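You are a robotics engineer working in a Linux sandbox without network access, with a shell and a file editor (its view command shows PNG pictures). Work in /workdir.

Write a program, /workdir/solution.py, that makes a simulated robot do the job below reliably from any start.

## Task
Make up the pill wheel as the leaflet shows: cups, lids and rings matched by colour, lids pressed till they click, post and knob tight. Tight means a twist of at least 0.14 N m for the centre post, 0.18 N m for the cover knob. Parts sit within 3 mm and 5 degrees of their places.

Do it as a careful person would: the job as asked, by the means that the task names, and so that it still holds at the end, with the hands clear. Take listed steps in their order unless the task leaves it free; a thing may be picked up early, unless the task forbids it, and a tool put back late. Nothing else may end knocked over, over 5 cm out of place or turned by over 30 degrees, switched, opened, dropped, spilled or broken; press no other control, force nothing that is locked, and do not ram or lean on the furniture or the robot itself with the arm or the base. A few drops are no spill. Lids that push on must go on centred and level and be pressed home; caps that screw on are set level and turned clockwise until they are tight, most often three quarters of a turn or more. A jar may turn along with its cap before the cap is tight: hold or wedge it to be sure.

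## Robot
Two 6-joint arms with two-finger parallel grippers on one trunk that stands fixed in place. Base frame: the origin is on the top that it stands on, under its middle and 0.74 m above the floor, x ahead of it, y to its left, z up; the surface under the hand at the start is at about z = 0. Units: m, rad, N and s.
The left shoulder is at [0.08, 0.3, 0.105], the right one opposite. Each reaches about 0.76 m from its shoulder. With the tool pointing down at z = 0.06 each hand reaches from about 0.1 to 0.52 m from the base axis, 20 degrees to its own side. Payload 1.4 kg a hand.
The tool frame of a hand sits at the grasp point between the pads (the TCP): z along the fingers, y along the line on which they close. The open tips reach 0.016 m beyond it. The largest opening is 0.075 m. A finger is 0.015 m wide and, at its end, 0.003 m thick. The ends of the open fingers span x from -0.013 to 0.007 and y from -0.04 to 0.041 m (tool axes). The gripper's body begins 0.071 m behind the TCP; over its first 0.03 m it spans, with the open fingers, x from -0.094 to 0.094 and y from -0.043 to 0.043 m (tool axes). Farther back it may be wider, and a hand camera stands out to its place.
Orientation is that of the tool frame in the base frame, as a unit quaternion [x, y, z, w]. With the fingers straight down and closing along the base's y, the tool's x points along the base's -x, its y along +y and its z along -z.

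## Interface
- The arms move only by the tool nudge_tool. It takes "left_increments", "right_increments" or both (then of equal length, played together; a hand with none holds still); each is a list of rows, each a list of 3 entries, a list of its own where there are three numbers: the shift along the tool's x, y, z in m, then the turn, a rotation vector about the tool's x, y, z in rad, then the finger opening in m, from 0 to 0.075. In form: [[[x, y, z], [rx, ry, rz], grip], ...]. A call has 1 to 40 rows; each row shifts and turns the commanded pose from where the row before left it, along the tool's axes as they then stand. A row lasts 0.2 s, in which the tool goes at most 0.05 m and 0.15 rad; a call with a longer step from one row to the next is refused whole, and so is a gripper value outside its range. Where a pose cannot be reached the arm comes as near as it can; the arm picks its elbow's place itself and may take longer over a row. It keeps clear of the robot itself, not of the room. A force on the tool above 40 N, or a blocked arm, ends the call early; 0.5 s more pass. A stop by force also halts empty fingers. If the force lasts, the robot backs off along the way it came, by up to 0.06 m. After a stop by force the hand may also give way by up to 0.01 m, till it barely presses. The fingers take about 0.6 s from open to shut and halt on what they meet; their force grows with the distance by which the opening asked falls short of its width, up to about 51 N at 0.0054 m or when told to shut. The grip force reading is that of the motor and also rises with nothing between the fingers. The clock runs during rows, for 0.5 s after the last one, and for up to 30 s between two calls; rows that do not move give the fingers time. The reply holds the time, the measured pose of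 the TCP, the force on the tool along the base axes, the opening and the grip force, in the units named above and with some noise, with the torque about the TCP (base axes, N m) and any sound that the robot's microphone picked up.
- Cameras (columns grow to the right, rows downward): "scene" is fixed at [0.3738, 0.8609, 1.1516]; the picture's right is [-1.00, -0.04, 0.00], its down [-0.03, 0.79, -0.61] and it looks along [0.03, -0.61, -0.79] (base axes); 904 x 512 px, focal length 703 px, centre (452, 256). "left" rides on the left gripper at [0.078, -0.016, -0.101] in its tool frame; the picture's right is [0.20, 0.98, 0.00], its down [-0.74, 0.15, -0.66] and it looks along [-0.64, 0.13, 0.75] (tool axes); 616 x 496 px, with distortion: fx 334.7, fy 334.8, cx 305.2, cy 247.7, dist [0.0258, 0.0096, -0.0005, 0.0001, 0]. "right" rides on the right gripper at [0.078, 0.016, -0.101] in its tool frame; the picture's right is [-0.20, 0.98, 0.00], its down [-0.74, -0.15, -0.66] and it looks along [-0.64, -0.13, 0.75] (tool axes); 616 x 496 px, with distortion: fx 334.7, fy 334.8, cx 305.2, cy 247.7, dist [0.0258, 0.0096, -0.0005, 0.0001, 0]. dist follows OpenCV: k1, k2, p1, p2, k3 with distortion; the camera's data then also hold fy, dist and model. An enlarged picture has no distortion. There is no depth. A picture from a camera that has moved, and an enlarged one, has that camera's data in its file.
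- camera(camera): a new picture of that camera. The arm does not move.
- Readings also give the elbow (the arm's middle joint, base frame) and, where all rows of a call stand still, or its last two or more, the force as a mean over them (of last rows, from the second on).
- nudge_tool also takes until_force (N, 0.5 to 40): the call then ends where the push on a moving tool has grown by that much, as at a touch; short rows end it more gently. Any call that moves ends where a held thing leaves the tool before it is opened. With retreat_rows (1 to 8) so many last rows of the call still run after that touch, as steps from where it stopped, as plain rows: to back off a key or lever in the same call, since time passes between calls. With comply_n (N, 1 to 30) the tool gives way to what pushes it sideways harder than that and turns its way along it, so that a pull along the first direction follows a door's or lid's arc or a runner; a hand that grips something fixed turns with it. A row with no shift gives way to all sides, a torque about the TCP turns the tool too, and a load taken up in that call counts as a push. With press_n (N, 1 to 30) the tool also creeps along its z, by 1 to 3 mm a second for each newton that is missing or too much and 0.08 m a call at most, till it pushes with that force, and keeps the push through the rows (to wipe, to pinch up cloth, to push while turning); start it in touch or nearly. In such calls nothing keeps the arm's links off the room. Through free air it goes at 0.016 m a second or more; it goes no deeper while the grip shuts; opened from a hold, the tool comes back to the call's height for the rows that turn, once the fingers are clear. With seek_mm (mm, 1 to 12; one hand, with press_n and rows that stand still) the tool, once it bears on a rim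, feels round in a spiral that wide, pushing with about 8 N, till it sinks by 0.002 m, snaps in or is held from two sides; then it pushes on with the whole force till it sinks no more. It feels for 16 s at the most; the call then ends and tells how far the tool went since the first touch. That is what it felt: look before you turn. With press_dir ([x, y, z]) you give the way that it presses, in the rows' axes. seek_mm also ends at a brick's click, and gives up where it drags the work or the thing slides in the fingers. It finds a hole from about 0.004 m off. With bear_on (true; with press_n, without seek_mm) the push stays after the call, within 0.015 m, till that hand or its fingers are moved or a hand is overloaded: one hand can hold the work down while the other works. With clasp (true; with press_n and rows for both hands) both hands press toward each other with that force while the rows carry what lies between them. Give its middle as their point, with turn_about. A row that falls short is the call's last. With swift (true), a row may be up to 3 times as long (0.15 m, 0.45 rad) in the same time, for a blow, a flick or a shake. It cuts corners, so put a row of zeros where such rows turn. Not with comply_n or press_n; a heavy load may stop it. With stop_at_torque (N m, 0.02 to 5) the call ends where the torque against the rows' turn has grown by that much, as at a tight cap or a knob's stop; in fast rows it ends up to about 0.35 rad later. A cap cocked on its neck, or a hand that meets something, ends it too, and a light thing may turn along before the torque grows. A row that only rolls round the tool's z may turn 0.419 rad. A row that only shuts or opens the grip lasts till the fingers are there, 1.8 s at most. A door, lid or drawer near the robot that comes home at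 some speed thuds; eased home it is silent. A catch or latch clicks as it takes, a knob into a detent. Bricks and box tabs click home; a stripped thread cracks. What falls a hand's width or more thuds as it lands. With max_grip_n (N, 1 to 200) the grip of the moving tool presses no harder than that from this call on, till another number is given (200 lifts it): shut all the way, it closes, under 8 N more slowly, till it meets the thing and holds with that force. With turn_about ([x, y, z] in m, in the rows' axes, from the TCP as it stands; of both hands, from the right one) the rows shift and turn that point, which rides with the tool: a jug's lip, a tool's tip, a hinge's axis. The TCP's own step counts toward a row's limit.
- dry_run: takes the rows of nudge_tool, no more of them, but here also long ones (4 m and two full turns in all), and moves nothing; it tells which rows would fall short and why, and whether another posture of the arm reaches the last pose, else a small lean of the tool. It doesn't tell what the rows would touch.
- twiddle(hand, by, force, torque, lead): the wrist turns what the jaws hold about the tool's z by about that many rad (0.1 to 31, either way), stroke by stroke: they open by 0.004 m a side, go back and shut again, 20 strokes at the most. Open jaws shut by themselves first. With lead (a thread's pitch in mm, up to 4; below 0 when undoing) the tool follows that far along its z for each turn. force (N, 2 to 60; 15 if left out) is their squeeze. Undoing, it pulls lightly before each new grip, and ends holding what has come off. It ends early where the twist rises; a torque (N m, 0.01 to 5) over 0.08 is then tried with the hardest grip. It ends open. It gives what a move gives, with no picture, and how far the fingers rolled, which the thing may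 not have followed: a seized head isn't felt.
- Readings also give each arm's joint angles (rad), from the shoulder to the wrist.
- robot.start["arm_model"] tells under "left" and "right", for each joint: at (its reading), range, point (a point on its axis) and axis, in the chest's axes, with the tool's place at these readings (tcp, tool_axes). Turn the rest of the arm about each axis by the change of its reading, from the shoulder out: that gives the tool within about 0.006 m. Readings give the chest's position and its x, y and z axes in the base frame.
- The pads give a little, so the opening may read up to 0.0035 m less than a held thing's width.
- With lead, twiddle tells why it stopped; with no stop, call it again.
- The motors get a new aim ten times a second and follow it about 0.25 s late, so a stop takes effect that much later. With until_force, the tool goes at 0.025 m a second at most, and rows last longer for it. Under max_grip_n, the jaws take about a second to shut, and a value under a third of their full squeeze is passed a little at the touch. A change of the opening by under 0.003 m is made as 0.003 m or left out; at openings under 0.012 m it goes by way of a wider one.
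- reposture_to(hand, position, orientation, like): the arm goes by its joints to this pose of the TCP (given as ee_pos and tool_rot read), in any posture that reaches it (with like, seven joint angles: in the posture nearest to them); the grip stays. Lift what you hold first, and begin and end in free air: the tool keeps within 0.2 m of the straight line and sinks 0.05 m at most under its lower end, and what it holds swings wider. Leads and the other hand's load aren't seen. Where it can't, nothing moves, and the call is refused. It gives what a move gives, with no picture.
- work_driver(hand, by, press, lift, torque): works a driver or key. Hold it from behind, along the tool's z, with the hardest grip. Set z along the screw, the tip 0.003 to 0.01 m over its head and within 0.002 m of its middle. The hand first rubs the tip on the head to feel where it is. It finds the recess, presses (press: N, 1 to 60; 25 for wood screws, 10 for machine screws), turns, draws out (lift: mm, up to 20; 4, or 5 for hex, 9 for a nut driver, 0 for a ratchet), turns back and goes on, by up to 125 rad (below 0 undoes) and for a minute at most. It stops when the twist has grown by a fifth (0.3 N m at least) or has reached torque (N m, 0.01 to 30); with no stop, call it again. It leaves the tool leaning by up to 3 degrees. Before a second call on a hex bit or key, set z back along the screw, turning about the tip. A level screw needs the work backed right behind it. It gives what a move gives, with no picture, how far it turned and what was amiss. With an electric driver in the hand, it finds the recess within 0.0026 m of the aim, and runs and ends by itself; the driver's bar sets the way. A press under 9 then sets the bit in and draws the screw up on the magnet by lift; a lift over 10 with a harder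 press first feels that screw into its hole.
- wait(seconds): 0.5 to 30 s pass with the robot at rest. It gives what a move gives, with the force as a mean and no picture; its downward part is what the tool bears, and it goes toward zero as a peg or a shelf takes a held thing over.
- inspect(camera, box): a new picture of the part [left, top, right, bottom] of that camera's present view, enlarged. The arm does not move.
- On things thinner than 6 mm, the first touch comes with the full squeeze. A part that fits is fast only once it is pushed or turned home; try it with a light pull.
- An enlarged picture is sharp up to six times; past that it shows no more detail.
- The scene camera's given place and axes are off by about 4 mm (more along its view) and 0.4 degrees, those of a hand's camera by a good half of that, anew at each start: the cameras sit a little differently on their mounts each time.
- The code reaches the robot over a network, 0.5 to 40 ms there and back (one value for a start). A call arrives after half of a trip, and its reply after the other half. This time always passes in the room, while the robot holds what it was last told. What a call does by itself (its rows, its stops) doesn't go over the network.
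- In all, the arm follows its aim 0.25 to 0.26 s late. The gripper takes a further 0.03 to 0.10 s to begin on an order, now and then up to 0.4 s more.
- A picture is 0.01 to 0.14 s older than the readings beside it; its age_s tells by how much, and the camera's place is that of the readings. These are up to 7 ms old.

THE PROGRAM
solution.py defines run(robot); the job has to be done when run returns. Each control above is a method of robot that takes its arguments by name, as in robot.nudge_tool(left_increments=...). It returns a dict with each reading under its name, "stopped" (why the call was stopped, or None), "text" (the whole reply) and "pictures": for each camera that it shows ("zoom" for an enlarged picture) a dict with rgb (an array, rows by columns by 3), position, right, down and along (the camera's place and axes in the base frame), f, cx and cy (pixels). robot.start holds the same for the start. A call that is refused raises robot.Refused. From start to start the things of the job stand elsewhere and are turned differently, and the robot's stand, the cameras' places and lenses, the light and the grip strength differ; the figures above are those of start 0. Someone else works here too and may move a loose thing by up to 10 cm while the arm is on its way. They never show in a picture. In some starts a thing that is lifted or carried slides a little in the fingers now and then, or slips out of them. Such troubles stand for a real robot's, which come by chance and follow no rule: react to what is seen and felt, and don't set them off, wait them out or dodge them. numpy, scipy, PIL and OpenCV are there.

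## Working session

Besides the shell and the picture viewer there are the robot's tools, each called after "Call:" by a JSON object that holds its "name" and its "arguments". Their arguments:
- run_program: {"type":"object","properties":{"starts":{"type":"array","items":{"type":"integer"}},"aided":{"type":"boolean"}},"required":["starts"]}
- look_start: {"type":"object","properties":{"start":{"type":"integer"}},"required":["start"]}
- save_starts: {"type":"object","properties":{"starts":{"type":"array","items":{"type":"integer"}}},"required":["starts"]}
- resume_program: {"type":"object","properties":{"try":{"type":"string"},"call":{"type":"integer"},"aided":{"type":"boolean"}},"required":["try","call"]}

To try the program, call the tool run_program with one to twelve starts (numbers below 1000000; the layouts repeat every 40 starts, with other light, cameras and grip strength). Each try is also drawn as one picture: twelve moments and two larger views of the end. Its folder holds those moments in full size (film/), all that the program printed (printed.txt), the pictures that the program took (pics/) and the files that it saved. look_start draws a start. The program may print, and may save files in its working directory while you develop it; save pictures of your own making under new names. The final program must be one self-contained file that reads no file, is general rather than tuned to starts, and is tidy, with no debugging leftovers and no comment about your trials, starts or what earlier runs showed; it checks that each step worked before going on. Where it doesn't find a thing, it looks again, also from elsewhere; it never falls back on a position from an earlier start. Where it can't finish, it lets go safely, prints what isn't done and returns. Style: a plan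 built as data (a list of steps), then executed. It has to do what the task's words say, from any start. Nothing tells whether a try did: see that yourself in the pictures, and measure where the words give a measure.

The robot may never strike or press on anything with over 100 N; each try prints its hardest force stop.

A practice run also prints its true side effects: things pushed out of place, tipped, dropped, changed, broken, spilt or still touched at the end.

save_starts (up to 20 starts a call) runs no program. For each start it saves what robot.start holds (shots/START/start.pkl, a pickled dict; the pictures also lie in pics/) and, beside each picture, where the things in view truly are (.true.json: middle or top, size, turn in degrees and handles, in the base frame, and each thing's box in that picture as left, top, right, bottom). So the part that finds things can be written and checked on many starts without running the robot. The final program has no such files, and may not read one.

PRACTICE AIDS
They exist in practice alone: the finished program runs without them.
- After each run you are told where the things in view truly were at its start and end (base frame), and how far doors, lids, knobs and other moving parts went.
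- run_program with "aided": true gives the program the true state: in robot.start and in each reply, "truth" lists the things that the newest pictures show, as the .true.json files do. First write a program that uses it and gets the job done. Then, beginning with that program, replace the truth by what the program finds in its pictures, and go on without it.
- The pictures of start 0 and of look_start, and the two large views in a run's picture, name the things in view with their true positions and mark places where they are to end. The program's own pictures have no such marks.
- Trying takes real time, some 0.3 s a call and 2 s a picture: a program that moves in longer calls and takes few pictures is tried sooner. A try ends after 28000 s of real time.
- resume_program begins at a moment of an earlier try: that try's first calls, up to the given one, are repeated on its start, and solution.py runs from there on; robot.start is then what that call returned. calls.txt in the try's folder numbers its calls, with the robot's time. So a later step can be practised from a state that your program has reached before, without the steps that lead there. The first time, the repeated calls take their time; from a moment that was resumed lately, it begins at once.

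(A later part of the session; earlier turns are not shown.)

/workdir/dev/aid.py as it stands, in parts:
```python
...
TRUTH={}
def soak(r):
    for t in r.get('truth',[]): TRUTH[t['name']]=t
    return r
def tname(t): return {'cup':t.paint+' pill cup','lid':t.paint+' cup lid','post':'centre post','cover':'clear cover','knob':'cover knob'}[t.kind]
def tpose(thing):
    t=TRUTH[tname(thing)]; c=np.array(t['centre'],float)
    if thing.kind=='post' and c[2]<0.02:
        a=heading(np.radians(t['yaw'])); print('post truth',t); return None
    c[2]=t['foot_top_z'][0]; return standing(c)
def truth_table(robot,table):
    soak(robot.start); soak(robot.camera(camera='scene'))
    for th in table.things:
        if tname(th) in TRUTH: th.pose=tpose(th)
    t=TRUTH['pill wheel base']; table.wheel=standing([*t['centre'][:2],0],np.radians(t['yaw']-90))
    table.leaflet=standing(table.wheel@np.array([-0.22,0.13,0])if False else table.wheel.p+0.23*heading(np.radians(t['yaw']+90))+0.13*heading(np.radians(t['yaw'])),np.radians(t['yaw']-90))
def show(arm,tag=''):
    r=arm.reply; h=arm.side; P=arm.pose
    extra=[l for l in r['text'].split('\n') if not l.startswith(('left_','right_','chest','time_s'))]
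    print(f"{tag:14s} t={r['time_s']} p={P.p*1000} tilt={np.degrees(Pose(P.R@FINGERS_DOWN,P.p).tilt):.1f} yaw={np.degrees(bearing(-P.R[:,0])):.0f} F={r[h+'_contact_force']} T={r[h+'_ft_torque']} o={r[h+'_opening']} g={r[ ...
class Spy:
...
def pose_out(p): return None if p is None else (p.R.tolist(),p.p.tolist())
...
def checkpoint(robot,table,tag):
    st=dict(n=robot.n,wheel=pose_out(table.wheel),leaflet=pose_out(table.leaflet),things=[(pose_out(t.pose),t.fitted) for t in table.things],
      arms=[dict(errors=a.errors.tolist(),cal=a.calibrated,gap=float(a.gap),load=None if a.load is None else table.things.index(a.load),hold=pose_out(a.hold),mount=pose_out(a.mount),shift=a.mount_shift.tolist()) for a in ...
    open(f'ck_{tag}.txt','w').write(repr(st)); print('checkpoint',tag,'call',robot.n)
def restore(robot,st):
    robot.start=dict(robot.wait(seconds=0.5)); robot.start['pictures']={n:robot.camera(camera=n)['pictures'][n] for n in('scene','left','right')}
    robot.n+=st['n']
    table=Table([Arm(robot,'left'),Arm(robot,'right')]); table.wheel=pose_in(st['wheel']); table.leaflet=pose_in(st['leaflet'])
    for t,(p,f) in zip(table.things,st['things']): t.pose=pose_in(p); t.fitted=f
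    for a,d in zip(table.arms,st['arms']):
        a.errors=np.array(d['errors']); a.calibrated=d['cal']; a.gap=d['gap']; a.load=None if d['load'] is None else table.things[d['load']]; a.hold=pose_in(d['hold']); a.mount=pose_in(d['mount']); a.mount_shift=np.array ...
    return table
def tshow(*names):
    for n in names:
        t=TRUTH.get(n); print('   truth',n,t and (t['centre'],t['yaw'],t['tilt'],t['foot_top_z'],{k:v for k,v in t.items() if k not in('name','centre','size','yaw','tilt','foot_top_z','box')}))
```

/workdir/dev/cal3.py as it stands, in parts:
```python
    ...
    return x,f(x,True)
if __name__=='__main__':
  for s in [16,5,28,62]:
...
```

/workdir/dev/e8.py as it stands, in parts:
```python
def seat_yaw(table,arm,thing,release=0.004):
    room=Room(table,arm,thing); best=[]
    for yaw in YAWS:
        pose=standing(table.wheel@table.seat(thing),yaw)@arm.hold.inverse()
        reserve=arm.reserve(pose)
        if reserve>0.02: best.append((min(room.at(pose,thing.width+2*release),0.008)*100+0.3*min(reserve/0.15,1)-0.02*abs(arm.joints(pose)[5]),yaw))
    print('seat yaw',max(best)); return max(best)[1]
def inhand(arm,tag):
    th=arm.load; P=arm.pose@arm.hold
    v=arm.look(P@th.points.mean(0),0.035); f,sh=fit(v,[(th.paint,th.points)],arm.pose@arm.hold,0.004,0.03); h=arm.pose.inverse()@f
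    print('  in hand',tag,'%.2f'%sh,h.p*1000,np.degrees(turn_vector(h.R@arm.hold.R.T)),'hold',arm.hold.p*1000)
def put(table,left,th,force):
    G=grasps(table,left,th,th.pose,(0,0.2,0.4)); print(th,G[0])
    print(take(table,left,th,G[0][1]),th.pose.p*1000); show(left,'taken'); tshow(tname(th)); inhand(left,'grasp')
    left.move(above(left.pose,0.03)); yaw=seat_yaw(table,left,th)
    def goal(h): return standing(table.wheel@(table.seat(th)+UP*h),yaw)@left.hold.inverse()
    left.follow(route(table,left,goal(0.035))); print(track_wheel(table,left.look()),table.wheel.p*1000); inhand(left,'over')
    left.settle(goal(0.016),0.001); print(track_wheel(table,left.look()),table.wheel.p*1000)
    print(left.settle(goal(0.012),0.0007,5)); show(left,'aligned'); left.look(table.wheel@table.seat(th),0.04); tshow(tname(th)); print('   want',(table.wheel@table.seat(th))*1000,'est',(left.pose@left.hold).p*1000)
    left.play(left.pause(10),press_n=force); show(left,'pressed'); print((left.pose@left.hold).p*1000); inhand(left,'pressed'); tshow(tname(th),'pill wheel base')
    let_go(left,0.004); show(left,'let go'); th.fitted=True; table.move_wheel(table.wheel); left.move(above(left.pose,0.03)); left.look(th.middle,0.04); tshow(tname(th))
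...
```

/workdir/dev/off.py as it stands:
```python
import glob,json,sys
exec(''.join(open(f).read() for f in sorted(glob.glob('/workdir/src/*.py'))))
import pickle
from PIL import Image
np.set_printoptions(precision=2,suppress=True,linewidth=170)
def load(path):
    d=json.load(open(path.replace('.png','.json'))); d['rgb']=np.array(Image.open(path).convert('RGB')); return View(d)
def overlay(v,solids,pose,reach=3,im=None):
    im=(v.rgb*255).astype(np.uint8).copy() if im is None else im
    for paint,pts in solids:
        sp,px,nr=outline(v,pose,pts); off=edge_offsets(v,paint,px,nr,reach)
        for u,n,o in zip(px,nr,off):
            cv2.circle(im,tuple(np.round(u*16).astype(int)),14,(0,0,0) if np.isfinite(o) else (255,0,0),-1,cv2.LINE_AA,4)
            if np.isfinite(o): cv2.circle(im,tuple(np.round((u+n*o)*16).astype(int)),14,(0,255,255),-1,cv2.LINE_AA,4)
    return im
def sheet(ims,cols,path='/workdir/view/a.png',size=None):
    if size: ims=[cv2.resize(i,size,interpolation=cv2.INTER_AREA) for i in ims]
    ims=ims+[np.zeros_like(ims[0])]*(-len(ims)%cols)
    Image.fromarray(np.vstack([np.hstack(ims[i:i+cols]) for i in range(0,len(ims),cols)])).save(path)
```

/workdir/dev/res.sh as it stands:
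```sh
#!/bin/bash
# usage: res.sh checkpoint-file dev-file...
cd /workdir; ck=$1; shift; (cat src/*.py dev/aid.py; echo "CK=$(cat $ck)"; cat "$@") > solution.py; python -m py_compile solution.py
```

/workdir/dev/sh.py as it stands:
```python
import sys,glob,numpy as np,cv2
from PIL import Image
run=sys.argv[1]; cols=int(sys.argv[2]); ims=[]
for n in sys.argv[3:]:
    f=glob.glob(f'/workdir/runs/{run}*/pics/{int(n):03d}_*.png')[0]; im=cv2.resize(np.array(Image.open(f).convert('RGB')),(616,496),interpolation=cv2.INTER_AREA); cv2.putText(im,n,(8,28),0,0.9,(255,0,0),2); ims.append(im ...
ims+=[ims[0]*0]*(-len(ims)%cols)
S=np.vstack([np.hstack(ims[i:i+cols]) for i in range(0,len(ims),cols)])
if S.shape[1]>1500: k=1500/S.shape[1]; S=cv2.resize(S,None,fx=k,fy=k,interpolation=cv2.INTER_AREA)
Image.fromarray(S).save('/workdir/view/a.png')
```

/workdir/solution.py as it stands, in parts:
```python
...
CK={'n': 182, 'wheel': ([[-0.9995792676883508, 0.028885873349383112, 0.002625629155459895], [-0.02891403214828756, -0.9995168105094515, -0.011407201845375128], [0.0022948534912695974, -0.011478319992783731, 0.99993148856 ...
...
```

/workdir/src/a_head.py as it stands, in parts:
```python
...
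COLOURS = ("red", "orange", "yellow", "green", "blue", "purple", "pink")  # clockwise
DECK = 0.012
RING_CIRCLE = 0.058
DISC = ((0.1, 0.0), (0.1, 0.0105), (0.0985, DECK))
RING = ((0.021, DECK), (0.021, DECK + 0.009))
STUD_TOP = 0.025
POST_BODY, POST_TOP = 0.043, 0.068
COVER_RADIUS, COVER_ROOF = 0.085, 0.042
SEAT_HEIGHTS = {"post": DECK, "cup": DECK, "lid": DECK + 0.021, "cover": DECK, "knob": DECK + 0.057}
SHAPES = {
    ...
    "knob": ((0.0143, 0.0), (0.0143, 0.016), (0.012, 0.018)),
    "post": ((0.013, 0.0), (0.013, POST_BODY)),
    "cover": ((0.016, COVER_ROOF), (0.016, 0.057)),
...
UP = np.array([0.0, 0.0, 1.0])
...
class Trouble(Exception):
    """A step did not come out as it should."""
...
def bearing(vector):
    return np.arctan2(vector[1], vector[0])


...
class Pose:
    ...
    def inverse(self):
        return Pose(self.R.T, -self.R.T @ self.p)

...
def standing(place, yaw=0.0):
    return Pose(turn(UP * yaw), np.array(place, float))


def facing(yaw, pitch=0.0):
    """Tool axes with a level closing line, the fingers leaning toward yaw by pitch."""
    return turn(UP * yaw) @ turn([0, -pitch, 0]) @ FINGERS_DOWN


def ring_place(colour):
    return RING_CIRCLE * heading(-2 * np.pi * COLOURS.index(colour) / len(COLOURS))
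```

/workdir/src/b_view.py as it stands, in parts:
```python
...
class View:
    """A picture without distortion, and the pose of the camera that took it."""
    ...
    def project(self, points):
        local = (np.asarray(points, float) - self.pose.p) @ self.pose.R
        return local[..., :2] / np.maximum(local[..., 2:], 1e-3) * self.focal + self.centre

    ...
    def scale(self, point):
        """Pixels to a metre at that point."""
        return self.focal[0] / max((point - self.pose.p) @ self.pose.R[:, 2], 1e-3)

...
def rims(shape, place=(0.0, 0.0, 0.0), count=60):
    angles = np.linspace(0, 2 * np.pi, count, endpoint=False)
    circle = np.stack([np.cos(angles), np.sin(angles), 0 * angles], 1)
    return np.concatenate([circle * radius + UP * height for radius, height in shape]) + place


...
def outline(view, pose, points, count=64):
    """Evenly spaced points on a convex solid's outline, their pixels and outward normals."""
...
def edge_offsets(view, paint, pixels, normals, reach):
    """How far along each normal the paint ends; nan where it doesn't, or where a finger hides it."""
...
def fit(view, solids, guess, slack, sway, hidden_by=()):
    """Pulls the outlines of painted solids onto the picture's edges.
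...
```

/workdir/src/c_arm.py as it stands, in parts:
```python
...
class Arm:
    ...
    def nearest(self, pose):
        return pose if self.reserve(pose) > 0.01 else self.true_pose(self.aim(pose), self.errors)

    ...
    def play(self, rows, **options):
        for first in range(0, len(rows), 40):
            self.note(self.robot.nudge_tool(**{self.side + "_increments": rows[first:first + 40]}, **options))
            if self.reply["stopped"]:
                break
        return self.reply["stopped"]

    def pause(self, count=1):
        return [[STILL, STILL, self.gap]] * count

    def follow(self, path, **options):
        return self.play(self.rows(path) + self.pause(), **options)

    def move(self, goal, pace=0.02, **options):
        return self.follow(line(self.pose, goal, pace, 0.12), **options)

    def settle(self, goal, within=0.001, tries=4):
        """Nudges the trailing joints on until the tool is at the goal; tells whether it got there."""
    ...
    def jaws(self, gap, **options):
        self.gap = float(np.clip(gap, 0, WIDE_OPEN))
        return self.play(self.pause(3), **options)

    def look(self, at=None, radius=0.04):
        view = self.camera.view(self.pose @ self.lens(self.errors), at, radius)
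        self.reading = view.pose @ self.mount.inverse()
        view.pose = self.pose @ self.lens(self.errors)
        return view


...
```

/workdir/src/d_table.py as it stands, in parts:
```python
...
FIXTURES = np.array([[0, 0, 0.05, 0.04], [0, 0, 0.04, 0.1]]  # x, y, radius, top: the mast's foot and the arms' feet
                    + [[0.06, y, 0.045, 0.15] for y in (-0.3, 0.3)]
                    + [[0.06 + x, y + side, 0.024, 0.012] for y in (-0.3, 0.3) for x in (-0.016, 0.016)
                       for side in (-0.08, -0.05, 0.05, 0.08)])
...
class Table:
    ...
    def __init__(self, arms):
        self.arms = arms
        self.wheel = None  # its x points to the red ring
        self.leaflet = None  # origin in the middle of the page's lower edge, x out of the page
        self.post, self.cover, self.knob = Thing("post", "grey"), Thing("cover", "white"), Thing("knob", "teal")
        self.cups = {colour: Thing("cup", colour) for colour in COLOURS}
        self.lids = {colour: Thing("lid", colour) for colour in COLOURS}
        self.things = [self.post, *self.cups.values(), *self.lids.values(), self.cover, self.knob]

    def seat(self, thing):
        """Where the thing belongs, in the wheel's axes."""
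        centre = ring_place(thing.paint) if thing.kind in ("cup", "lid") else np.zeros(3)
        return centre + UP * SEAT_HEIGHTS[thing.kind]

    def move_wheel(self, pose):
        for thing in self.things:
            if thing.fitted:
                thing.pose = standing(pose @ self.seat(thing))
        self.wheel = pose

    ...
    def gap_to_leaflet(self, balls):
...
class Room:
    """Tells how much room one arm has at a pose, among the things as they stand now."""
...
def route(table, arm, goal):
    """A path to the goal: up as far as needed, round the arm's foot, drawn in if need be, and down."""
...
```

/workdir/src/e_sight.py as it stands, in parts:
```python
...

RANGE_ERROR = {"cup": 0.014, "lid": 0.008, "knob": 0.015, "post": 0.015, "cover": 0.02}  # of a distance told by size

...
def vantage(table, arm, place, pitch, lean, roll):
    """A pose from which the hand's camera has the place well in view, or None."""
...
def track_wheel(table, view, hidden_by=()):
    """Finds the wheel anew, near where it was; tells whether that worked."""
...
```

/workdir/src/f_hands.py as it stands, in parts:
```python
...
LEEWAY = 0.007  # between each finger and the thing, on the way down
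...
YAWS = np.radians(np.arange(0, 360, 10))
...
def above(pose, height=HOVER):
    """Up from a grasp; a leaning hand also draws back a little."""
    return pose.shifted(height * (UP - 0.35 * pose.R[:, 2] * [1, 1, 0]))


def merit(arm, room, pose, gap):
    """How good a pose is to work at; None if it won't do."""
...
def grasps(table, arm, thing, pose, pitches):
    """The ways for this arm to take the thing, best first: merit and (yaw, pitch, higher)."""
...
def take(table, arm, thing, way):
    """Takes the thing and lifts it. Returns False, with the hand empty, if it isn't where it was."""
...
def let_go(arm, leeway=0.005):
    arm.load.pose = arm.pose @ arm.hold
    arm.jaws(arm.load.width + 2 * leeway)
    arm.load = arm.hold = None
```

```bash
cd /workdir && python - <<'E'
import re
p='src/d_table.py'; s=open(p).read()
s=s.replace("""        self.leaflet = None  # origin in the middle of the page's lower edge, x out of the page
""","""        self.leaflet = None  # origin in the middle of the page's lower edge, x out of the page
        self.ground = FIXTURES[:, :2].tolist()  # places known to lie on the table
""")
open(p,'w').write(s)
p='src/f_hands.py'; s=open(p).read()
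s+='''def free_spots(table, thing, near):
    """Places among the known things that have room for this one, best first."""
    grid = np.array(list(itertools.product(np.arange(0.08, 0.56, 0.02), np.arange(-0.16, 0.7, 0.02))))
    edges = ConvexHull(table.ground).equations
    pillars = table.pillars(without=thing)
    space = (np.linalg.norm(grid[:, None] - pillars[:, :2], axis=2) - pillars[:, 2]).min(1) - thing.radius
    reach = np.linalg.norm(grid - table.arms[0].root[:2], axis=1)
    usable = ((grid @ edges[:, :2].T + edges[:, 2]).max(1) < 0) & (space > 0.015) & (reach > 0.16) & (reach < 0.46)
    worth = 12 * np.minimum(space, 0.045) - np.linalg.norm(grid - near[:2], axis=1) - 2 * np.maximum(reach - 0.42, 0)
    return [np.append(grid[index], 0.0) for index in np.argsort(-worth) if usable[index]]


def raising_grasps(table, arm, thing, pose):
    """The ways to take a lying thing that let the hand stand it up."""
    ways = grasps(table, arm, thing, pose, (0.75, -0.75, 0.85, -0.85))
    return [(worth, way) for worth, way in ways if facing(*way[:2])[:, 2] @ pose.R[:, 2] < 0]


def handy(table, thing, pose, least):
    """Whether the left hand can go on with the thing from this pose."""
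    left = table.arms[0]
    ways = grasps(table, left, thing, pose, (0.0,)) if pose.tilt < 0.4 else raising_grasps(table, left, thing, pose)
    return bool(ways) and ways[0][0] + 0.5 * abs(ways[0][1][1]) > least


def parking(table, arm, attitude):
    """The tool's pose for setting its load down, in that attitude, where the left hand can go on with it."""
    thing = arm.load
    spots = free_spots(table, thing, thing.pose.p)
    for least in (1.1, 0.7):
        for spot in spots:
            options = []
            for yaw in YAWS[::2]:
                pose = standing(spot, yaw) @ attitude
                worth = merit(arm, Room(table, arm, thing), pose @ arm.hold.inverse(), thing.width + 2 * LEEWAY)
                if worth is not None and worth > least and table.gap_to_leaflet(np.array([[*spot, thing.radius]])) > 0.02:
                    options.append((worth, yaw))
            for _, yaw in sorted(options, reverse=True)[:1 if attitude.tilt < 0.4 else None]:
                if handy(table, thing, standing(spot, yaw) @ attitude, least):
                    return standing(spot, yaw) @ attitude @ arm.hold.inverse()
    raise Trouble(f"there is no free place for the {thing}")


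def set_down(table, arm, attitude):
    goal = parking(table, arm, attitude)
    arm.follow(route(table, arm, arm.nearest(above(goal, 0.025))))
    arm.settle(above(goal, 0.006), 0.002)
    arm.play(arm.pause(6), press_n=2, press_dir=(arm.pose.R.T @ -UP).tolist())
    thing = arm.load
    let_go(arm, LEEWAY)
    thing.pose = standing([*thing.pose.p[:2], 0.0], bearing(goal.R[:, 1]) - bearing((attitude @ Pose(np.eye(3), np.zeros(3))).R[:, 1])) @ attitude if False else thing.pose
    arm.move(arm.nearest(above(arm.pose)))


'''
open(p,'w').write(s)
p='dev/aid.py'; s=open(p).read()
s=s.replace("""    t=TRUTH['pill wheel base']; table.wheel""","""    table.ground+=[th.pose.p[:2].tolist() for th in table.things if th.pose is not None]
    t=TRUTH['pill wheel base']; table.wheel""")
s=s.replace("""    for a,d in zip(table.arms,st['arms']):""","""    table.ground=st.get('ground') or table.ground+[th.pose.p[:2].tolist() for th in table.things if th.pose is not None]
    for a,d in zip(table.arms,st['arms']):""")
s=s.replace("st=dict(n=robot.n,","st=dict(n=robot.n,ground=[list(map(float,g)) for g in table.ground],")
s=s.replace("""if not l.startswith(('left_','right_','chest','time_s'))]""","""if not l.startswith(('left_','right_','chest','time_s','left joints','right joints','stopped'))]""")
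open(p,'w').write(s)
p='dev/e8.py'; s=open(p).read()
s=s[:s.index('def put(')]+'''def grab(table,arm,th,pitches):
    for _ in range(2):
        G=grasps(table,arm,th,th.pose,pitches); print(th,np.round(G[0][0],2),np.round(G[0][1],2))
        if take(table,arm,th,G[0][1]): break
        arm.look(); th.pose=tpose(th); print('moved',th.pose.p)
    show(arm,'taken'); print('   est',th.pose.p*1000); tshow(tname(th)); inhand(arm,'grasp')
    arm.move(arm.nearest(above(arm.pose,0.03)))
def survey_shape(table,arm,place,radius,tag):
    for k,(pitch,lean,roll) in enumerate(((0,0,0),(0.4,0,0),(0.8,0,0),(0.15,0.4,-1.5),(0.15,-0.4,-1.5),(0.15,0.4,1.5),(0.15,-0.4,1.5))):
        arm.gap=0.075; pose=vantage(table,arm,place,pitch,lean,roll)
        if pose is None: continue
        arm.follow(route(table,arm,pose)); v=arm.look(place,radius); SHOTS.append((tag,v.rgb,v.focal,v.centre,pose_out(v.pose)))
        if radius>0.05:
            v=arm.look(place,0.035); SHOTS.append((tag+'z',v.rgb,v.focal,v.centre,pose_out(v.pose)))
    pickle.dump([(a,(b*255).round().astype(np.uint8),*c) for a,b,*c in SHOTS],open('shots.pkl','wb'))
SHOTS=[]
def put(table,left,th,force,entry=0.012):
    grab(table,left,th,(0,)); yaw=seat_yaw(table,left,th)
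    def goal(h): return standing(table.wheel@(table.seat(th)+UP*h),yaw)@left.hold.inverse()
    left.follow(route(table,left,goal(entry+0.023))); print(track_wheel(table,left.look()),table.wheel.p*1000); inhand(left,'over')
    left.settle(goal(entry+0.004),0.001); print(track_wheel(table,left.look()),table.wheel.p*1000)
    print(left.settle(goal(entry),0.0007,5)); left.look(table.wheel@table.seat(th),0.04); tshow(tname(th)); print('   want',(table.wheel@table.seat(th))*1000,'est',(left.pose@left.hold).p*1000)
    left.play(left.pause(10),press_n=force); show(left,'pressed'); print((left.pose@left.hold).p*1000); inhand(left,'pressed'); tshow(tname(th))
def leave(table,left):
    th=left.load
    let_go(left,0.004); th.fitted=True; table.move_wheel(table.wheel); left.move(above(left.pose,0.03)); left.look(th.middle,0.04); tshow(tname(th))
def run(robot):
    robot=Spy(robot); table=restore(robot,CK); left,right=table.arms; th=table.post
    SEAT_HEIGHTS['post']=0.014
    let_go(left); th.fitted=True; table.move_wheel(table.wheel); left.move(above(left.pose,0.06)); show(left,'up')
    survey_shape(table,left,table.wheel.p+UP*0.04,0.12,'wheel')
    put(table,left,table.cups['yellow'],3); leave(table,left)
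    put(table,left,table.cups['purple'],3); leave(table,left)
    checkpoint(robot,table,'cups')
    for colour in ('yellow','purple'):
        th=table.lids[colour]; put(table,left,th,4,0.011)
        if colour=='purple':
            left.play(left.pause(8),press_n=20); show(left,'held press'); left.look(th.middle,0.04); tshow(tname(th))
        leave(table,left)
        left.jaws(0,max_grip_n=10); R=left.pose.R; top=table.wheel@(table.seat(th)+UP*0.011)
        def at(h): return Pose(R,top+UP*h-R@np.array([0.001,0,0.016]))
        left.settle(at(0.014),0.001); left.settle(at(0.009),0.001)
        for f in (5,10,15,20,25) if colour=='yellow' else (28,):
            left.play(left.pause(6),press_n=f); show(left,f'press {f}'); left.look(top,0.04); tshow(tname(th))
        left.move(at(0.04))
    checkpoint(robot,table,'lids')
'''
open(p,'w').write(s)
E
sed -i '/if False else thing.pose/d' src/f_hands.py; dev/res.sh runs/012_start28/ck_stop.txt dev/e8.py
```

```text
(no output)
```

Call:
{"name": "resume_program", "arguments": {"try": "012_start28", "call": 182, "aided": true}}

```text
start 28: the program ran to its end; ended at 431 s after 141 calls; force stops 0; side effects: pills purple lid is still touched; picture: runs/014_start28/film.png
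truly, at the start (base frame, m): pill wheel base middle [0.334, 0.147, 0.013], turned -88.0 degrees; red pill cup middle [0.378, 0.312, 0.014], turned -95.0 degrees; orange pill cup middle [0.298, 0.359, 0.014], turned -29.0 degrees; yellow pill cup middle [0.329, 0.439, 0.014], turned -161.0 degrees; green pill cup middle [0.254, 0.597, 0.014], turned -166.0 degrees; blue pill cup middle [0.193, 0.238, 0.014], turned -172.0 degrees; purple pill cup middle [0.433, 0.381, 0.014], turned -87.0 degrees; pink pill cup middle [0.418, 0.468, 0.014], turned 128.0 degrees; clear cover middle [0.571, 0.278, 0.029], turned 166.0 degrees; red cup lid middle [0.361, -0.186, 0.006], turned -77.0 degrees; orange cup lid middle [0.406, -0.116, 0.006], turned 7.0 degrees; yellow cup lid middle [0.282, -0.012, 0.006], turned -110.0 degrees; green cup lid middle [0.404, -0.326, 0.006], turned -55.0 degrees; purple cup lid middle [0.203, -0.008, 0.006], turned -63.0 degrees; pink cup lid middle [0.299, -0.081, 0.006], turned -71.0 degrees; centre post middle [0.483, -0.053, 0.034], turned 18.0 degrees
truly, at the end (base frame, m): pill wheel base middle [0.334, 0.146, 0.013], turned -88.0 degrees; red pill cup middle [0.378, 0.312, 0.014], turned -95.0 degrees; orange pill cup middle [0.298, 0.359, 0.014], turned -29.0 degrees; yellow pill cup middle [0.344, 0.203, 0.028], turned 145.0 degrees; green pill cup middle [0.254, 0.597, 0.014], turned -166.0 degrees; blue pill cup middle [0.193, 0.238, 0.014], turned -172.0 degrees; purple pill cup middle [0.348, 0.089, 0.028], turned -141.0 degrees; clear cover middle [0.638, 0.235, 0.029], turned 166.0 degrees; red cup lid middle [0.361, -0.186, 0.006], turned -77.0 degrees; orange cup lid middle [0.406, -0.116, 0.006], turned 7.0 degrees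; yellow cup lid middle [0.344, 0.203, 0.042], turned -80.0 degrees; green cup lid middle [0.404, -0.326, 0.006], turned -55.0 degrees; blue cup lid middle [0.301, -0.28, 0.006], turned -35.0 degrees; purple cup lid middle [0.35, 0.088, 0.092], turned -42.0 degrees; pink cup lid middle [0.299, -0.081, 0.006], turned -71.0 degrees; centre post middle [0.334, 0.146, 0.048], turned 129.0 degrees
83  60.97] tilt=0.5 yaw=-20 F=[3.2, -0.7, 5.1] T=[-0.02, -0.06, -0.01] o=0.0 g=26.1  
   truth yellow cup lid ([0.344, 0.203, 0.043], -79.0, 0, [0.037, 0.048], {})
press 10       t=387.6 p=[344.83 202.13  60.51] tilt=0.4 yaw=-20 F=[4.7, -0.7, 10.2] T=[0.01, 0.02, -0.05] o=0.0 g=26.1  
   truth yellow cup lid ([0.343, 0.203, 0.042], -79.0, 0, [0.037, 0.048], {})
press 15       t=389.3 p=[345.04 202.03  59.48] tilt=0.8 yaw=-20 F=[2.8, -0.3, 12.9] T=[0.01, 0.06, -0.01] o=0.0 g=25.7  ['heard: snap']
   truth yellow cup lid ([0.344, 0.203, 0.041], -80.0, 1, [0.036, 0.047], {})
press 20       t=391.0 p=[344.95 202.03  58.8 ] tilt=1.0 yaw=-20 F=[4.3, -1.8, 20.2] T=[0.02, 0.03, -0.01] o=0.0 g=25.9  
   truth yellow cup lid ([0.344, 0.203, 0.041], -80.0, 0, [0.036, 0.047], {})
press 25       t=392.8 p=[344.85 201.94  58.45] tilt=1.6 yaw=-20 F=[1.1, -1.0, 24.5] T=[0.03, -0.01, -0.01] o=0.0 g=25.8  
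   truth yellow cup lid ([0.344, 0.203, 0.041], -80.0, 0, [0.035, 0.047], {})
purple lid 0.93 [5.24 0.   0.  ]
taken          t=404.7 p=[202.18  -7.93  17.17] tilt=0.3 yaw=-60 F=[0.6, 0.5, 0.7] T=[0.01, 0.04, 0.03] o=0.0352 g=13.4  
   est [202.37  -7.96   0.12]
   truth purple cup lid ([0.204, -0.008, 0.006], -63.0, 0, [0.0, 0.011], {})
  in hand grasp 0.77 [-0.14 -0.15 16.87] [ 0.3  -0.19  0.1 ] hold [-0.18 -0.02 17.05]
seat yaw (np.float64(0.7368207845141553), np.float64(0.5235987755982988))
True [332.09 146.77  -0.26]
  in hand over 0.52 [-0.12 -0.16 16.87] [ 0.06 -0.52 -0.05] hold [-0.18 -0.02 17.05]
True [332.1  146.03   0.12]
True
   truth purple cup lid ([0.348, 0.089, 0.051], -33.0, 1, [0.045, 0.056], {})
   want [346.79  89.91  33.09] est [346.46  90.26  43.67]
pressed        t=414.9 p=[346.81  90.12  52.37] tilt=0.2 yaw=-30 F=[4.0, -1.9, 4.8] T=[0.01, -0.05, 0.0] o=0.0352 g=14.7  
[346.94  90.06  35.32]
  in hand pressed 0.44 [-1.29  0.06 17.97] [-0.02  0.02  0.03] hold [-0.18 -0.02 17.05]
   truth purple cup lid ([0.349, 0.09, 0.043], -33.0, 0, [0.037, 0.048], {})
held press     t=417.6 p=[347.18  89.25  35.33] tilt=1.1 yaw=-30 F=[2.1, -1.5, 13.2] T=[-0.03, -0.01, 0.04] o=0.0348 g=14.5  
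   truth purple cup lid ([0.349, 0.09, 0.043], -39.0, 0, [0.037, 0.048], {})
   truth purple cup lid ([0.349, 0.09, 0.043], -39.0, 0, [0.037, 0.048], {})
press 28       t=430.0 p=[348.    88.63  41.69] tilt=0.5 yaw=-30 F=[1.2, -0.8, 2.0] T=[0.02, 0.02, -0.01] o=0.0352 g=6.8  
   truth purple cup lid ([0.35, 0.088, 0.045], -42.0, 9, [0.036, 0.053], {})
checkpoint lids call 323
```

```bash
cd /workdir && head -42 runs/014_start28/printed.txt | cut -c1-190; ls runs/014_start28/pics | grep png | tail -45 | tr '\n' ' '
```

```text
up             t=286.1 p=[333.99 146.11  88.97] tilt=0.7 yaw=51 F=[0.7, -0.5, -1.8] T=[-0.04, -0.05, 0.0] o=0.0358 g=0.0  
yellow cup 1.23 [0.52 0.   0.  ]
taken          t=319.5 p=[327.82 442.65  28.31] tilt=0.3 yaw=30 F=[1.7, -0.4, 1.5] T=[-0.01, 0.03, -0.02] o=0.0336 g=11.6  
   est [327.69 441.2   -0.04]
   truth yellow pill cup ([0.328, 0.44, 0.014], -162.0, 1, [0.0, 0.028], {})
  in hand grasp 0.83 [ 0.16 -0.13 27.92] [-0.1  -0.26 -0.04] hold [ 0.73 -0.04 28.35]
seat yaw (np.float64(0.7221889131028518), np.float64(5.410520681182422))
True [333.75 146.8   -0.02]
  in hand over 0.67 [-1.29 -0.1  30.66] [ 0.36 -0.73  0.05] hold [ 0.73 -0.04 28.35]
True [333.64 146.64  -0.28]
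True
   truth yellow pill cup ([0.346, 0.202, 0.038], 145.0, 3, [0.023, 0.053], {})
   want [344.5  203.57  11.95] est [344.65 203.73  24.2 ]
pressed        t=329.7 p=[343.72 203.53  42.42] tilt=0.6 yaw=-20 F=[2.3, 0.2, 3.8] T=[0.02, 0.11, 0.0] o=0.0336 g=11.1  
[342.8  203.96  14.08]
  in hand pressed 0.50 [ 8.09 -1.01 21.26] [ 0.22  0.34 -0.09] hold [ 0.73 -0.04 28.35]
   truth yellow pill cup ([0.345, 0.203, 0.029], 145.0, 2, [0.014, 0.043], {})
   truth yellow pill cup ([0.345, 0.203, 0.028], 145.0, 0, [0.014, 0.042], {})
purple cup 1.23 [0.17 0.   0.  ]
taken          t=341.9 p=[431.68 382.87  25.97] tilt=0.3 yaw=10 F=[0.5, 0.4, 0.9] T=[0.04, 0.01, 0.0] o=0.034 g=13.3  
   est [431.16 382.62  -0.5 ]
   truth purple pill cup ([0.433, 0.381, 0.014], -87.0, 0, [0.0, 0.028], {})
  in hand grasp 0.73 [ 0.26  0.11 26.49] [-0.54 -0.37  0.01] hold [ 0.41  0.01 26.47]
seat yaw (np.float64(0.4878171691210071), np.float64(5.410520681182422))
True [332.89 146.6   -0.68]
  in hand over 0.61 [ 1.28  0.09 26.82] [-0.49 -0.11 -0.05] hold [ 0.41  0.01 26.47]
True [333.01 146.8   -0.21]
True
   truth purple pill cup ([0.348, 0.091, 0.04], -141.0, 1, [0.026, 0.054], {})
   want [348.09  90.81  11.89] est [348.18  91.32  23.87]
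pressed        t=353.1 p=[349.15  90.44  38.25] tilt=0.4 yaw=-40 F=[2.0, -1.5, 5.1] T=[0.01, 0.06, -0.01] o=0.0336 g=11.1  
[348.82  90.89  11.78]
  in hand pressed 0.42 [ 1.24 -0.12 26.76] [ 0.12 -0.14 -0.07] hold [ 0.41  0.01 26.47]
   truth purple pill cup ([0.349, 0.09, 0.028], -142.0, 1, [0.014, 0.042], {})
   truth purple pill cup ([0.349, 0.091, 0.028], -142.0, 0, [0.014, 0.042], {})
checkpoint cups call 252
yellow lid 0.93 [5.41 0.   0.  ]
taken          t=363.2 p=[279.93 -12.82  18.32] tilt=0.3 yaw=-50 F=[1.7, -0.6, 1.4] T=[0.02, 0.03, -0.04] o=0.0352 g=14.2  
   est [280.   -11.66   0.17]
   truth yellow cup lid ([0.282, -0.012, 0.006], -109.0, 0, [0.0, 0.011], {})
  in hand grasp 0.86 [ 0.83 -0.17 18.48] [-0.   -0.09 -0.08] hold [ 0.75 -0.02 18.16]
seat yaw (np.float64(0.7469289861478874), np.float64(0.5235987755982988))
238_zoom.png 239_zoom.png 241_zoom.png 242_zoom.png 244_zoom.png 245_zoom.png 247_zoom.png 253_zoom.png 256_left.png 257_zoom.png 260_left.png 262_zoom.png 264_zoom.png 267_zoom.png 270_zoom.png 276_zoom.png 279_left.png 280_zoom.png 283_left.png 285_zoom.png 287_zoom.png 291_zoom.png 293_zoom.png 297_zoom.png 300_left.png 301_zoom.png 303_left.png 306_zoom.png 309_zoom.png 312_zoom.png 318_zoom.png 320_zoom.png 322_zoom.png 324_zoom.png 326_zoom.png 330_zoom.png 336_zoom.png 339_left.png 340_zoom.png 344_left.png 346_zoom.png 348_zoom.png 350_zoom.png 354_zoom.png 364_zoom.png 
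```

```bash
cd /workdir && python dev/sh.py 014 3 238 239 245 257 301 306 309 312 326
```

```text
(no output)
```

View /workdir/view/a.png

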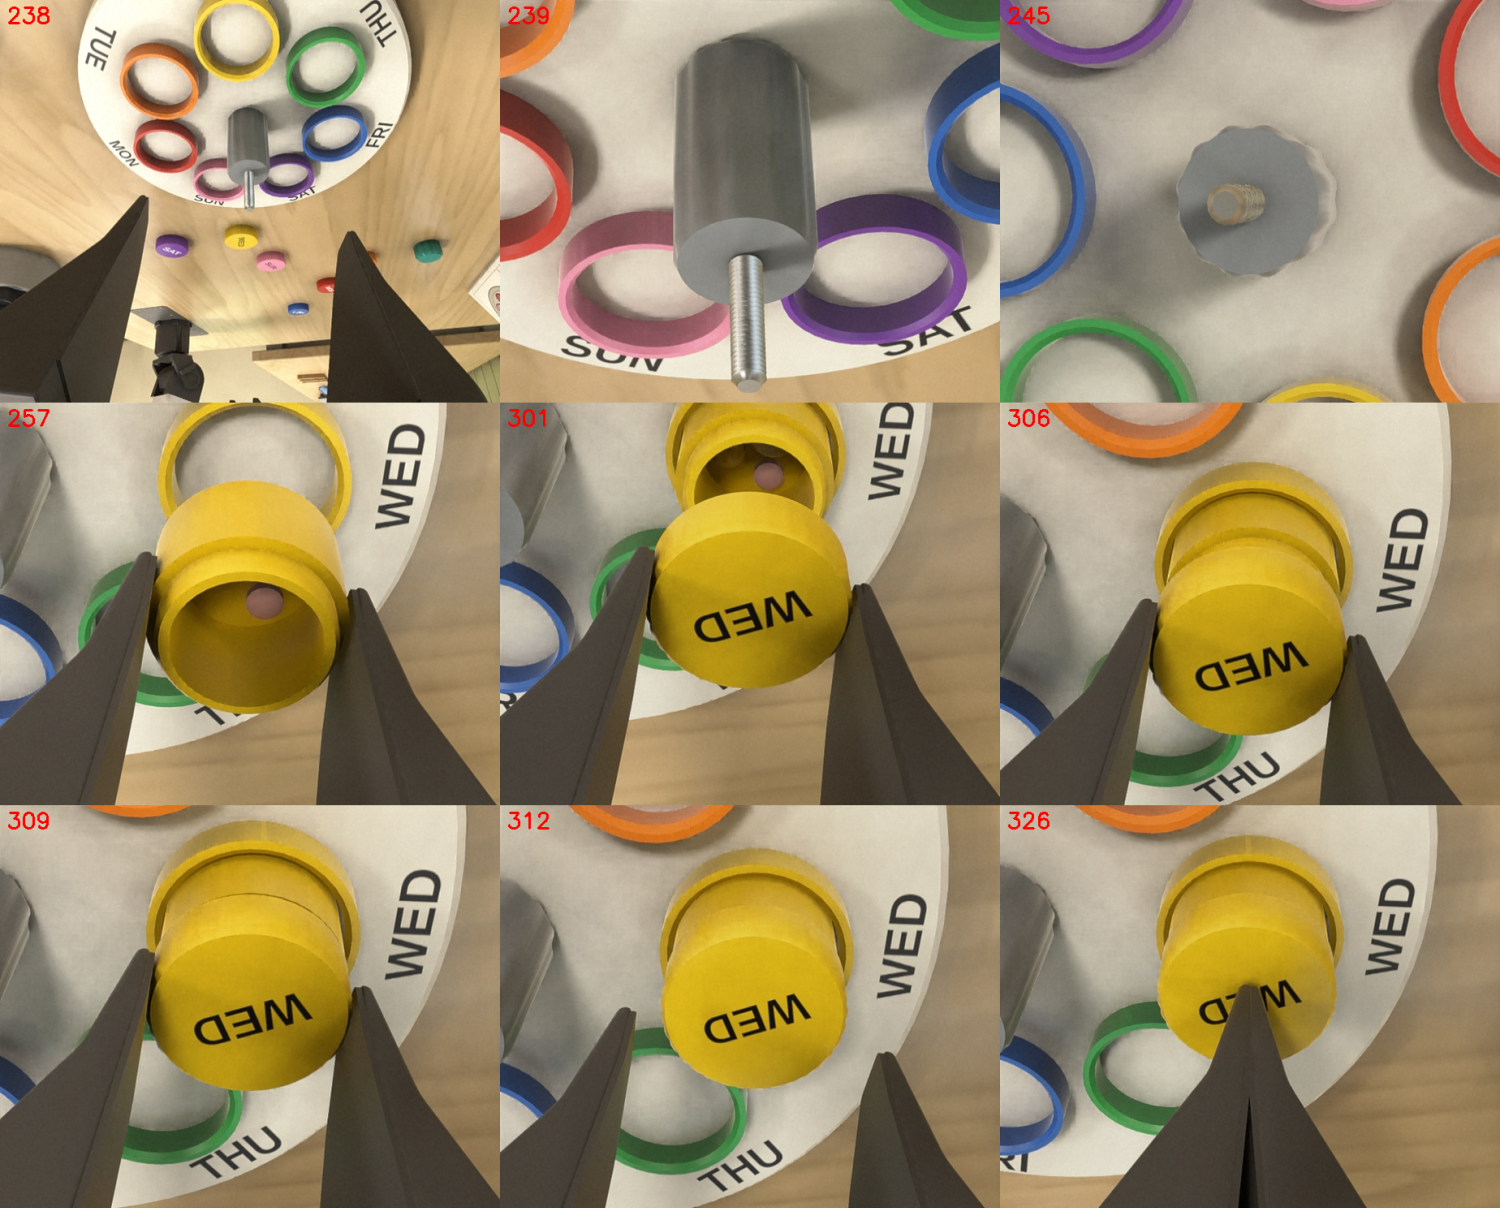

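```bash
cd /workdir && sed -i 's/^DECK = 0.012/DECK = 0.014/; s/DISC = ((0.1, 0.0), (0.1, 0.0105), (0.0985, DECK))/DISC = ((0.1, 0.0), (0.1, 0.0125), (0.0985, DECK))/' src/a_head.py && cat > dev/prof3.py <<'E'
import sys; sys.path.insert(0,'dev')
from off import *
def mk(s):
    tag,rgb,f,c,(R,p)=s; R=np.array(R)
    return View(dict(rgb=rgb,f=f[0],fy=f[1],cx=c[0],cy=c[1],right=R[:,0],down=R[:,1],along=R[:,2],position=p))
def support(v,pose,shape,e,n):
    px=v.project(pose@rims(shape,count=120)); return ((px@n.T).max(0)-(e*n).sum(1))/v.scale(pose.p)*1000
if __name__=='__main__':
    S=pickle.load(open('runs/014_start28/shots.pkl','rb'))
    W=standing([0.334,0.1463,0],np.radians(-178)); solids=[(c,rims(RING,ring_place(c))) for c in COLOURS]
    obs=[];ims=[];ringobs=[]
    for a,b in zip(S[::2],S[1::2]):
        v,z=mk(a),mk(b); w,sh=fit(v,solids,W,0.008,0.02); print(sh,(w.p-W.p)*1000,np.degrees(w.tilt))
        for c,pts in solids:
            sp,px,nr=outline(v,w,pts); off=edge_offsets(v,c,px,nr,3); ok=np.isfinite(off); ringobs.append((v,w,c,(px+nr*off[:,None])[ok],nr[ok]))
        P=Pose(w.R,w@(UP*DECK)); shape=((0.0115,0),(0.0125,0.0015),(0.0125,0.041)); pts=rims(shape)
        sp,px,nr=outline(z,P,pts,100); off=edge_offsets(z,'grey',px,nr,14); 
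        im=overlay(z,[('grey',pts)],P,14); ims.append(im)
        ok=np.isfinite(off); obs.append((z,P,(px+nr*off[:,None])[ok],nr[ok]))
        for u in z.project(P@rims(((0.0025,0.068),(0.0025,0.041),(0.0125,0.041)),count=30)): cv2.circle(im,tuple(np.round(u).astype(int)),1,(255,0,255),-1)
    sheet(ims,3,size=(500,402))
    mkp=lambda p:((p[0],0),(p[1],p[2]),(p[3],p[4]))
    p0=np.array([0.0115,0.0125,0.0015,0.0125,0.041])
    sol=least_squares(lambda p:np.r_[np.concatenate([support(z,P,mkp(p),e,n) for z,P,e,n in obs])/0.2,(p-p0)/0.0005],p0,loss='cauchy',x_scale=1e-3); print(sol.x*1000,np.percentile(np.abs(sol.fun),[50,80])*0.2)
E
python dev/prof3.py
```

```text
0.8772321428571429 [-2.54  0.64 -1.76] 0.1838908278294889
0.8013392857142857 [-0.58 -0.23 -1.78] 0.218251187982613
0.5803571428571429 [-0.91 -0.5  -2.39] 0.21388546009616186
0.8370535714285714 [-0.02 -0.45 -1.37] 0.27120950441039154
0.7120535714285714 [-0.95 -0.44 -1.99] 0.6764663570200115
0.7410714285714286 [-0.19  0.81 -1.73] 0.5765489955448747
0.8214285714285714 [-0.3   0.55 -1.89] 0.5512449388091807
[12.35 12.72  0.57 12.13 42.21] [0.18 0.51]
```

View /workdir/view/a.png

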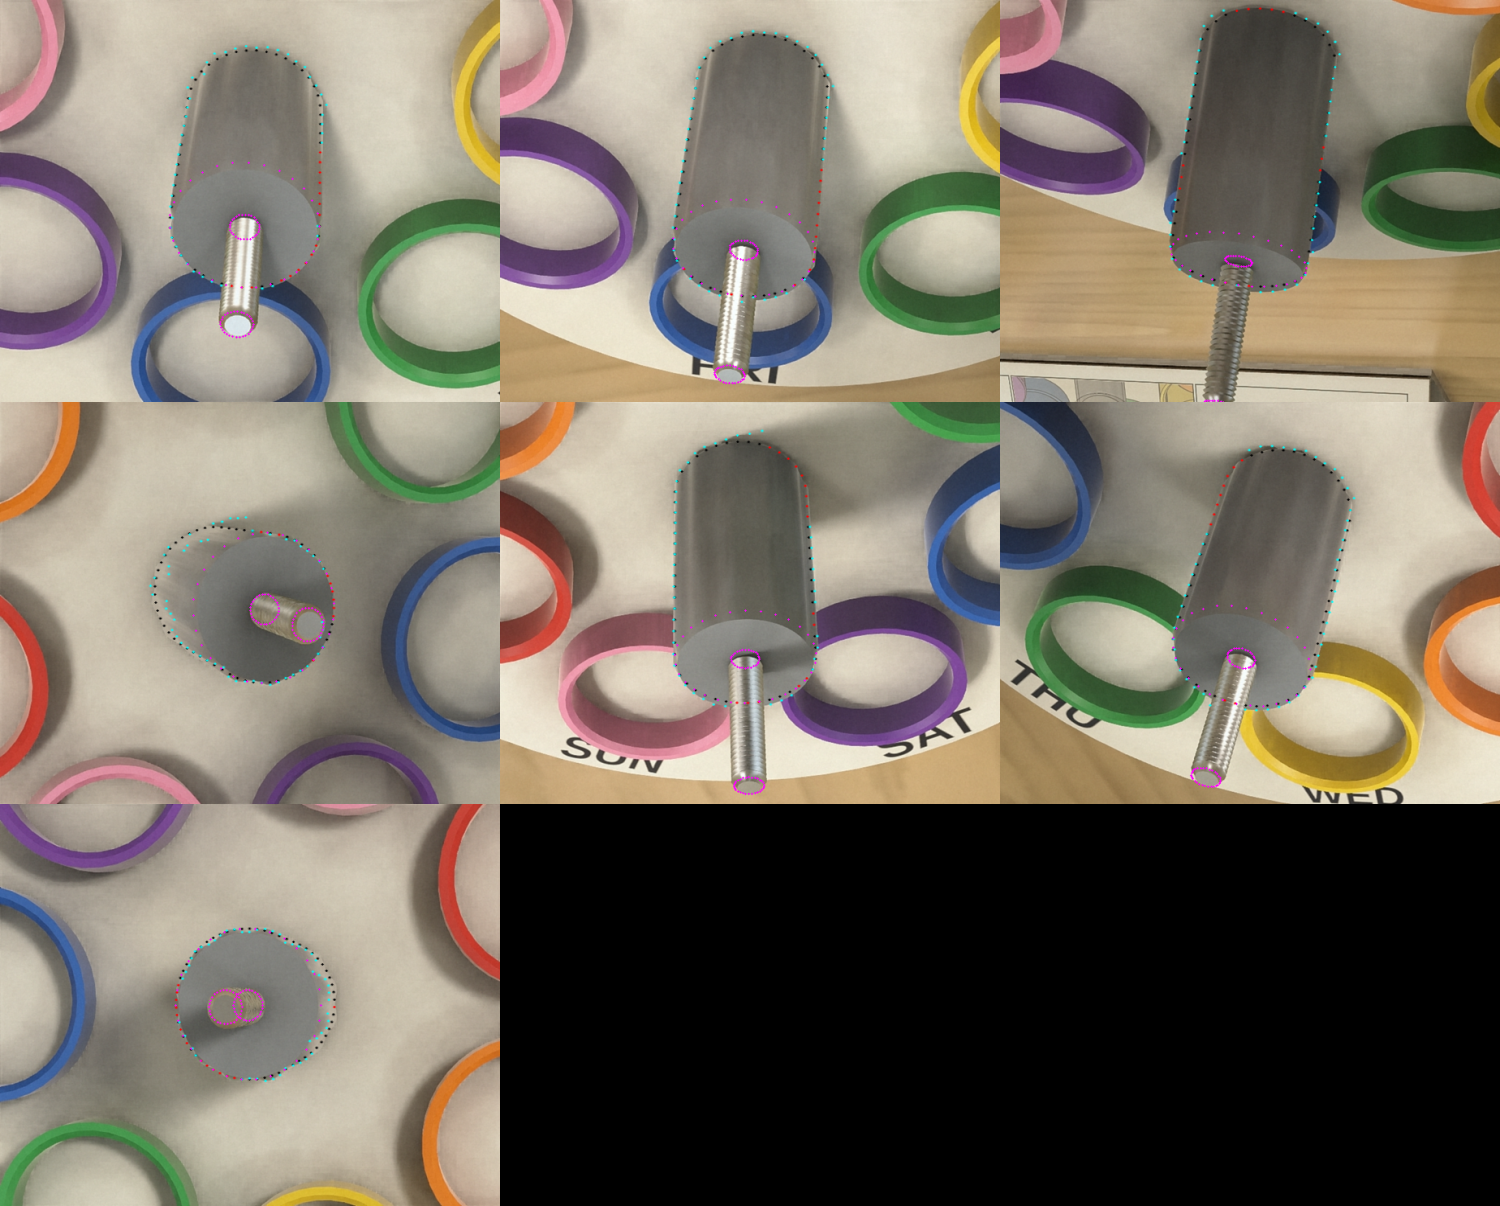

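```bash
cd /workdir && python - <<'E'
p='src/a_head.py'; s=open(p).read()
s=s.replace('POST_BODY, POST_TOP = 0.043, 0.068','POST_BODY, POST_TOP = 0.042, 0.068').replace('"post": ((0.013, 0.0), (0.013, POST_BODY)),','"post": ((0.0126, 0.0), (0.0124, POST_BODY)),').replace('"lid": DECK + 0.021,','"lid": DECK + 0.0215,')
open(p,'w').write(s)
p='src/e_sight.py'; s=open(p).read()
s=s.replace('"knob": 0.015, "post": 0.015','"knob": 0.03, "post": 0.035')
open(p,'w').write(s)
p='src/f_hands.py'; s=open(p).read()
a=s.index('def parking(')
s=s[:a]+'''def parking(table, arm, attitude):
    """Where to set the load down, in that attitude, so that the left hand can go on with it."""
    thing, room = arm.load, Room(table, arm, arm.load)
    for least, spot in itertools.product((1.1, 0.7), free_spots(table, thing, thing.pose.p)):
        options = []
        for yaw in YAWS[::2]:
            pose = standing(spot, yaw) @ attitude
            worth = merit(arm, room, pose @ arm.hold.inverse(), thing.width + 2 * LEEWAY)
            if worth is not None and worth > least:
                options.append((worth, yaw))
        for _, yaw in sorted(options, reverse=True)[:1 if attitude.tilt < 0.4 else None]:
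            if handy(table, thing, standing(spot, yaw) @ attitude, least):
                return standing(spot, yaw) @ attitude
    raise Trouble(f"there is no free place for the {thing}")


def set_down(table, arm, attitude):
    thing, place = arm.load, parking(table, arm, attitude)
    goal = place @ arm.hold.inverse()
    arm.follow(route(table, arm, arm.nearest(above(goal, 0.025))))
    arm.settle(above(goal, 0.006), 0.002)
    arm.play(arm.pause(6), press_n=2, press_dir=(arm.pose.R.T @ -UP).tolist())
    let_go(arm, LEEWAY)
    thing.pose = Pose(place.R, np.append(thing.pose.p[:2], place.p[2]))
    arm.move(arm.nearest(above(arm.pose)))


'''
s=s.replace("""    usable = ((grid @ edges[:, :2].T + edges[:, 2]).max(1) < 0) & (space > 0.015) & (reach > 0.16) & (reach < 0.46)
""","""    usable = ((grid @ edges[:, :2].T + edges[:, 2]).max(1) < 0) & (space > 0.015) & (reach > 0.16) & (reach < 0.46)
""")
open(p,'w').write(s)
s=open('dev/e8.py').read()
s=s[:s.index('def run(')]+'''def run(robot):
    robot=Spy(robot); table=restore(robot,CK); left,right=table.arms
    soak(robot.camera(camera='scene')); table.knob.pose=standing([0.481,-0.107,0]); table.cover.pose=tpose(table.cover)
    track_wheel(table,left.look())
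    for th in (table.knob,table.cover):
        grab(table,left,th,(0.2,0.4,0.6,0.8,0.9,1.0)); set_down(table,left,standing([0,0,0])); show(left,'set down'); left.look(); print(th.pose.p*1000); tshow(tname(th))
        survey_shape(table,left,th.middle,0.035,th.kind)
    checkpoint(robot,table,'staged')
    put(table,left,table.cover,4,0.028); leave(table,left)
    checkpoint(robot,table,'cover')
    put(table,left,table.knob,4,0.014)
    checkpoint(robot,table,'knob')
'''
open('dev/e9.py','w').write(s)
E
dev/res.sh runs/014_start28/ck_cups.txt dev/e9.py
```

```text
(no output)
```

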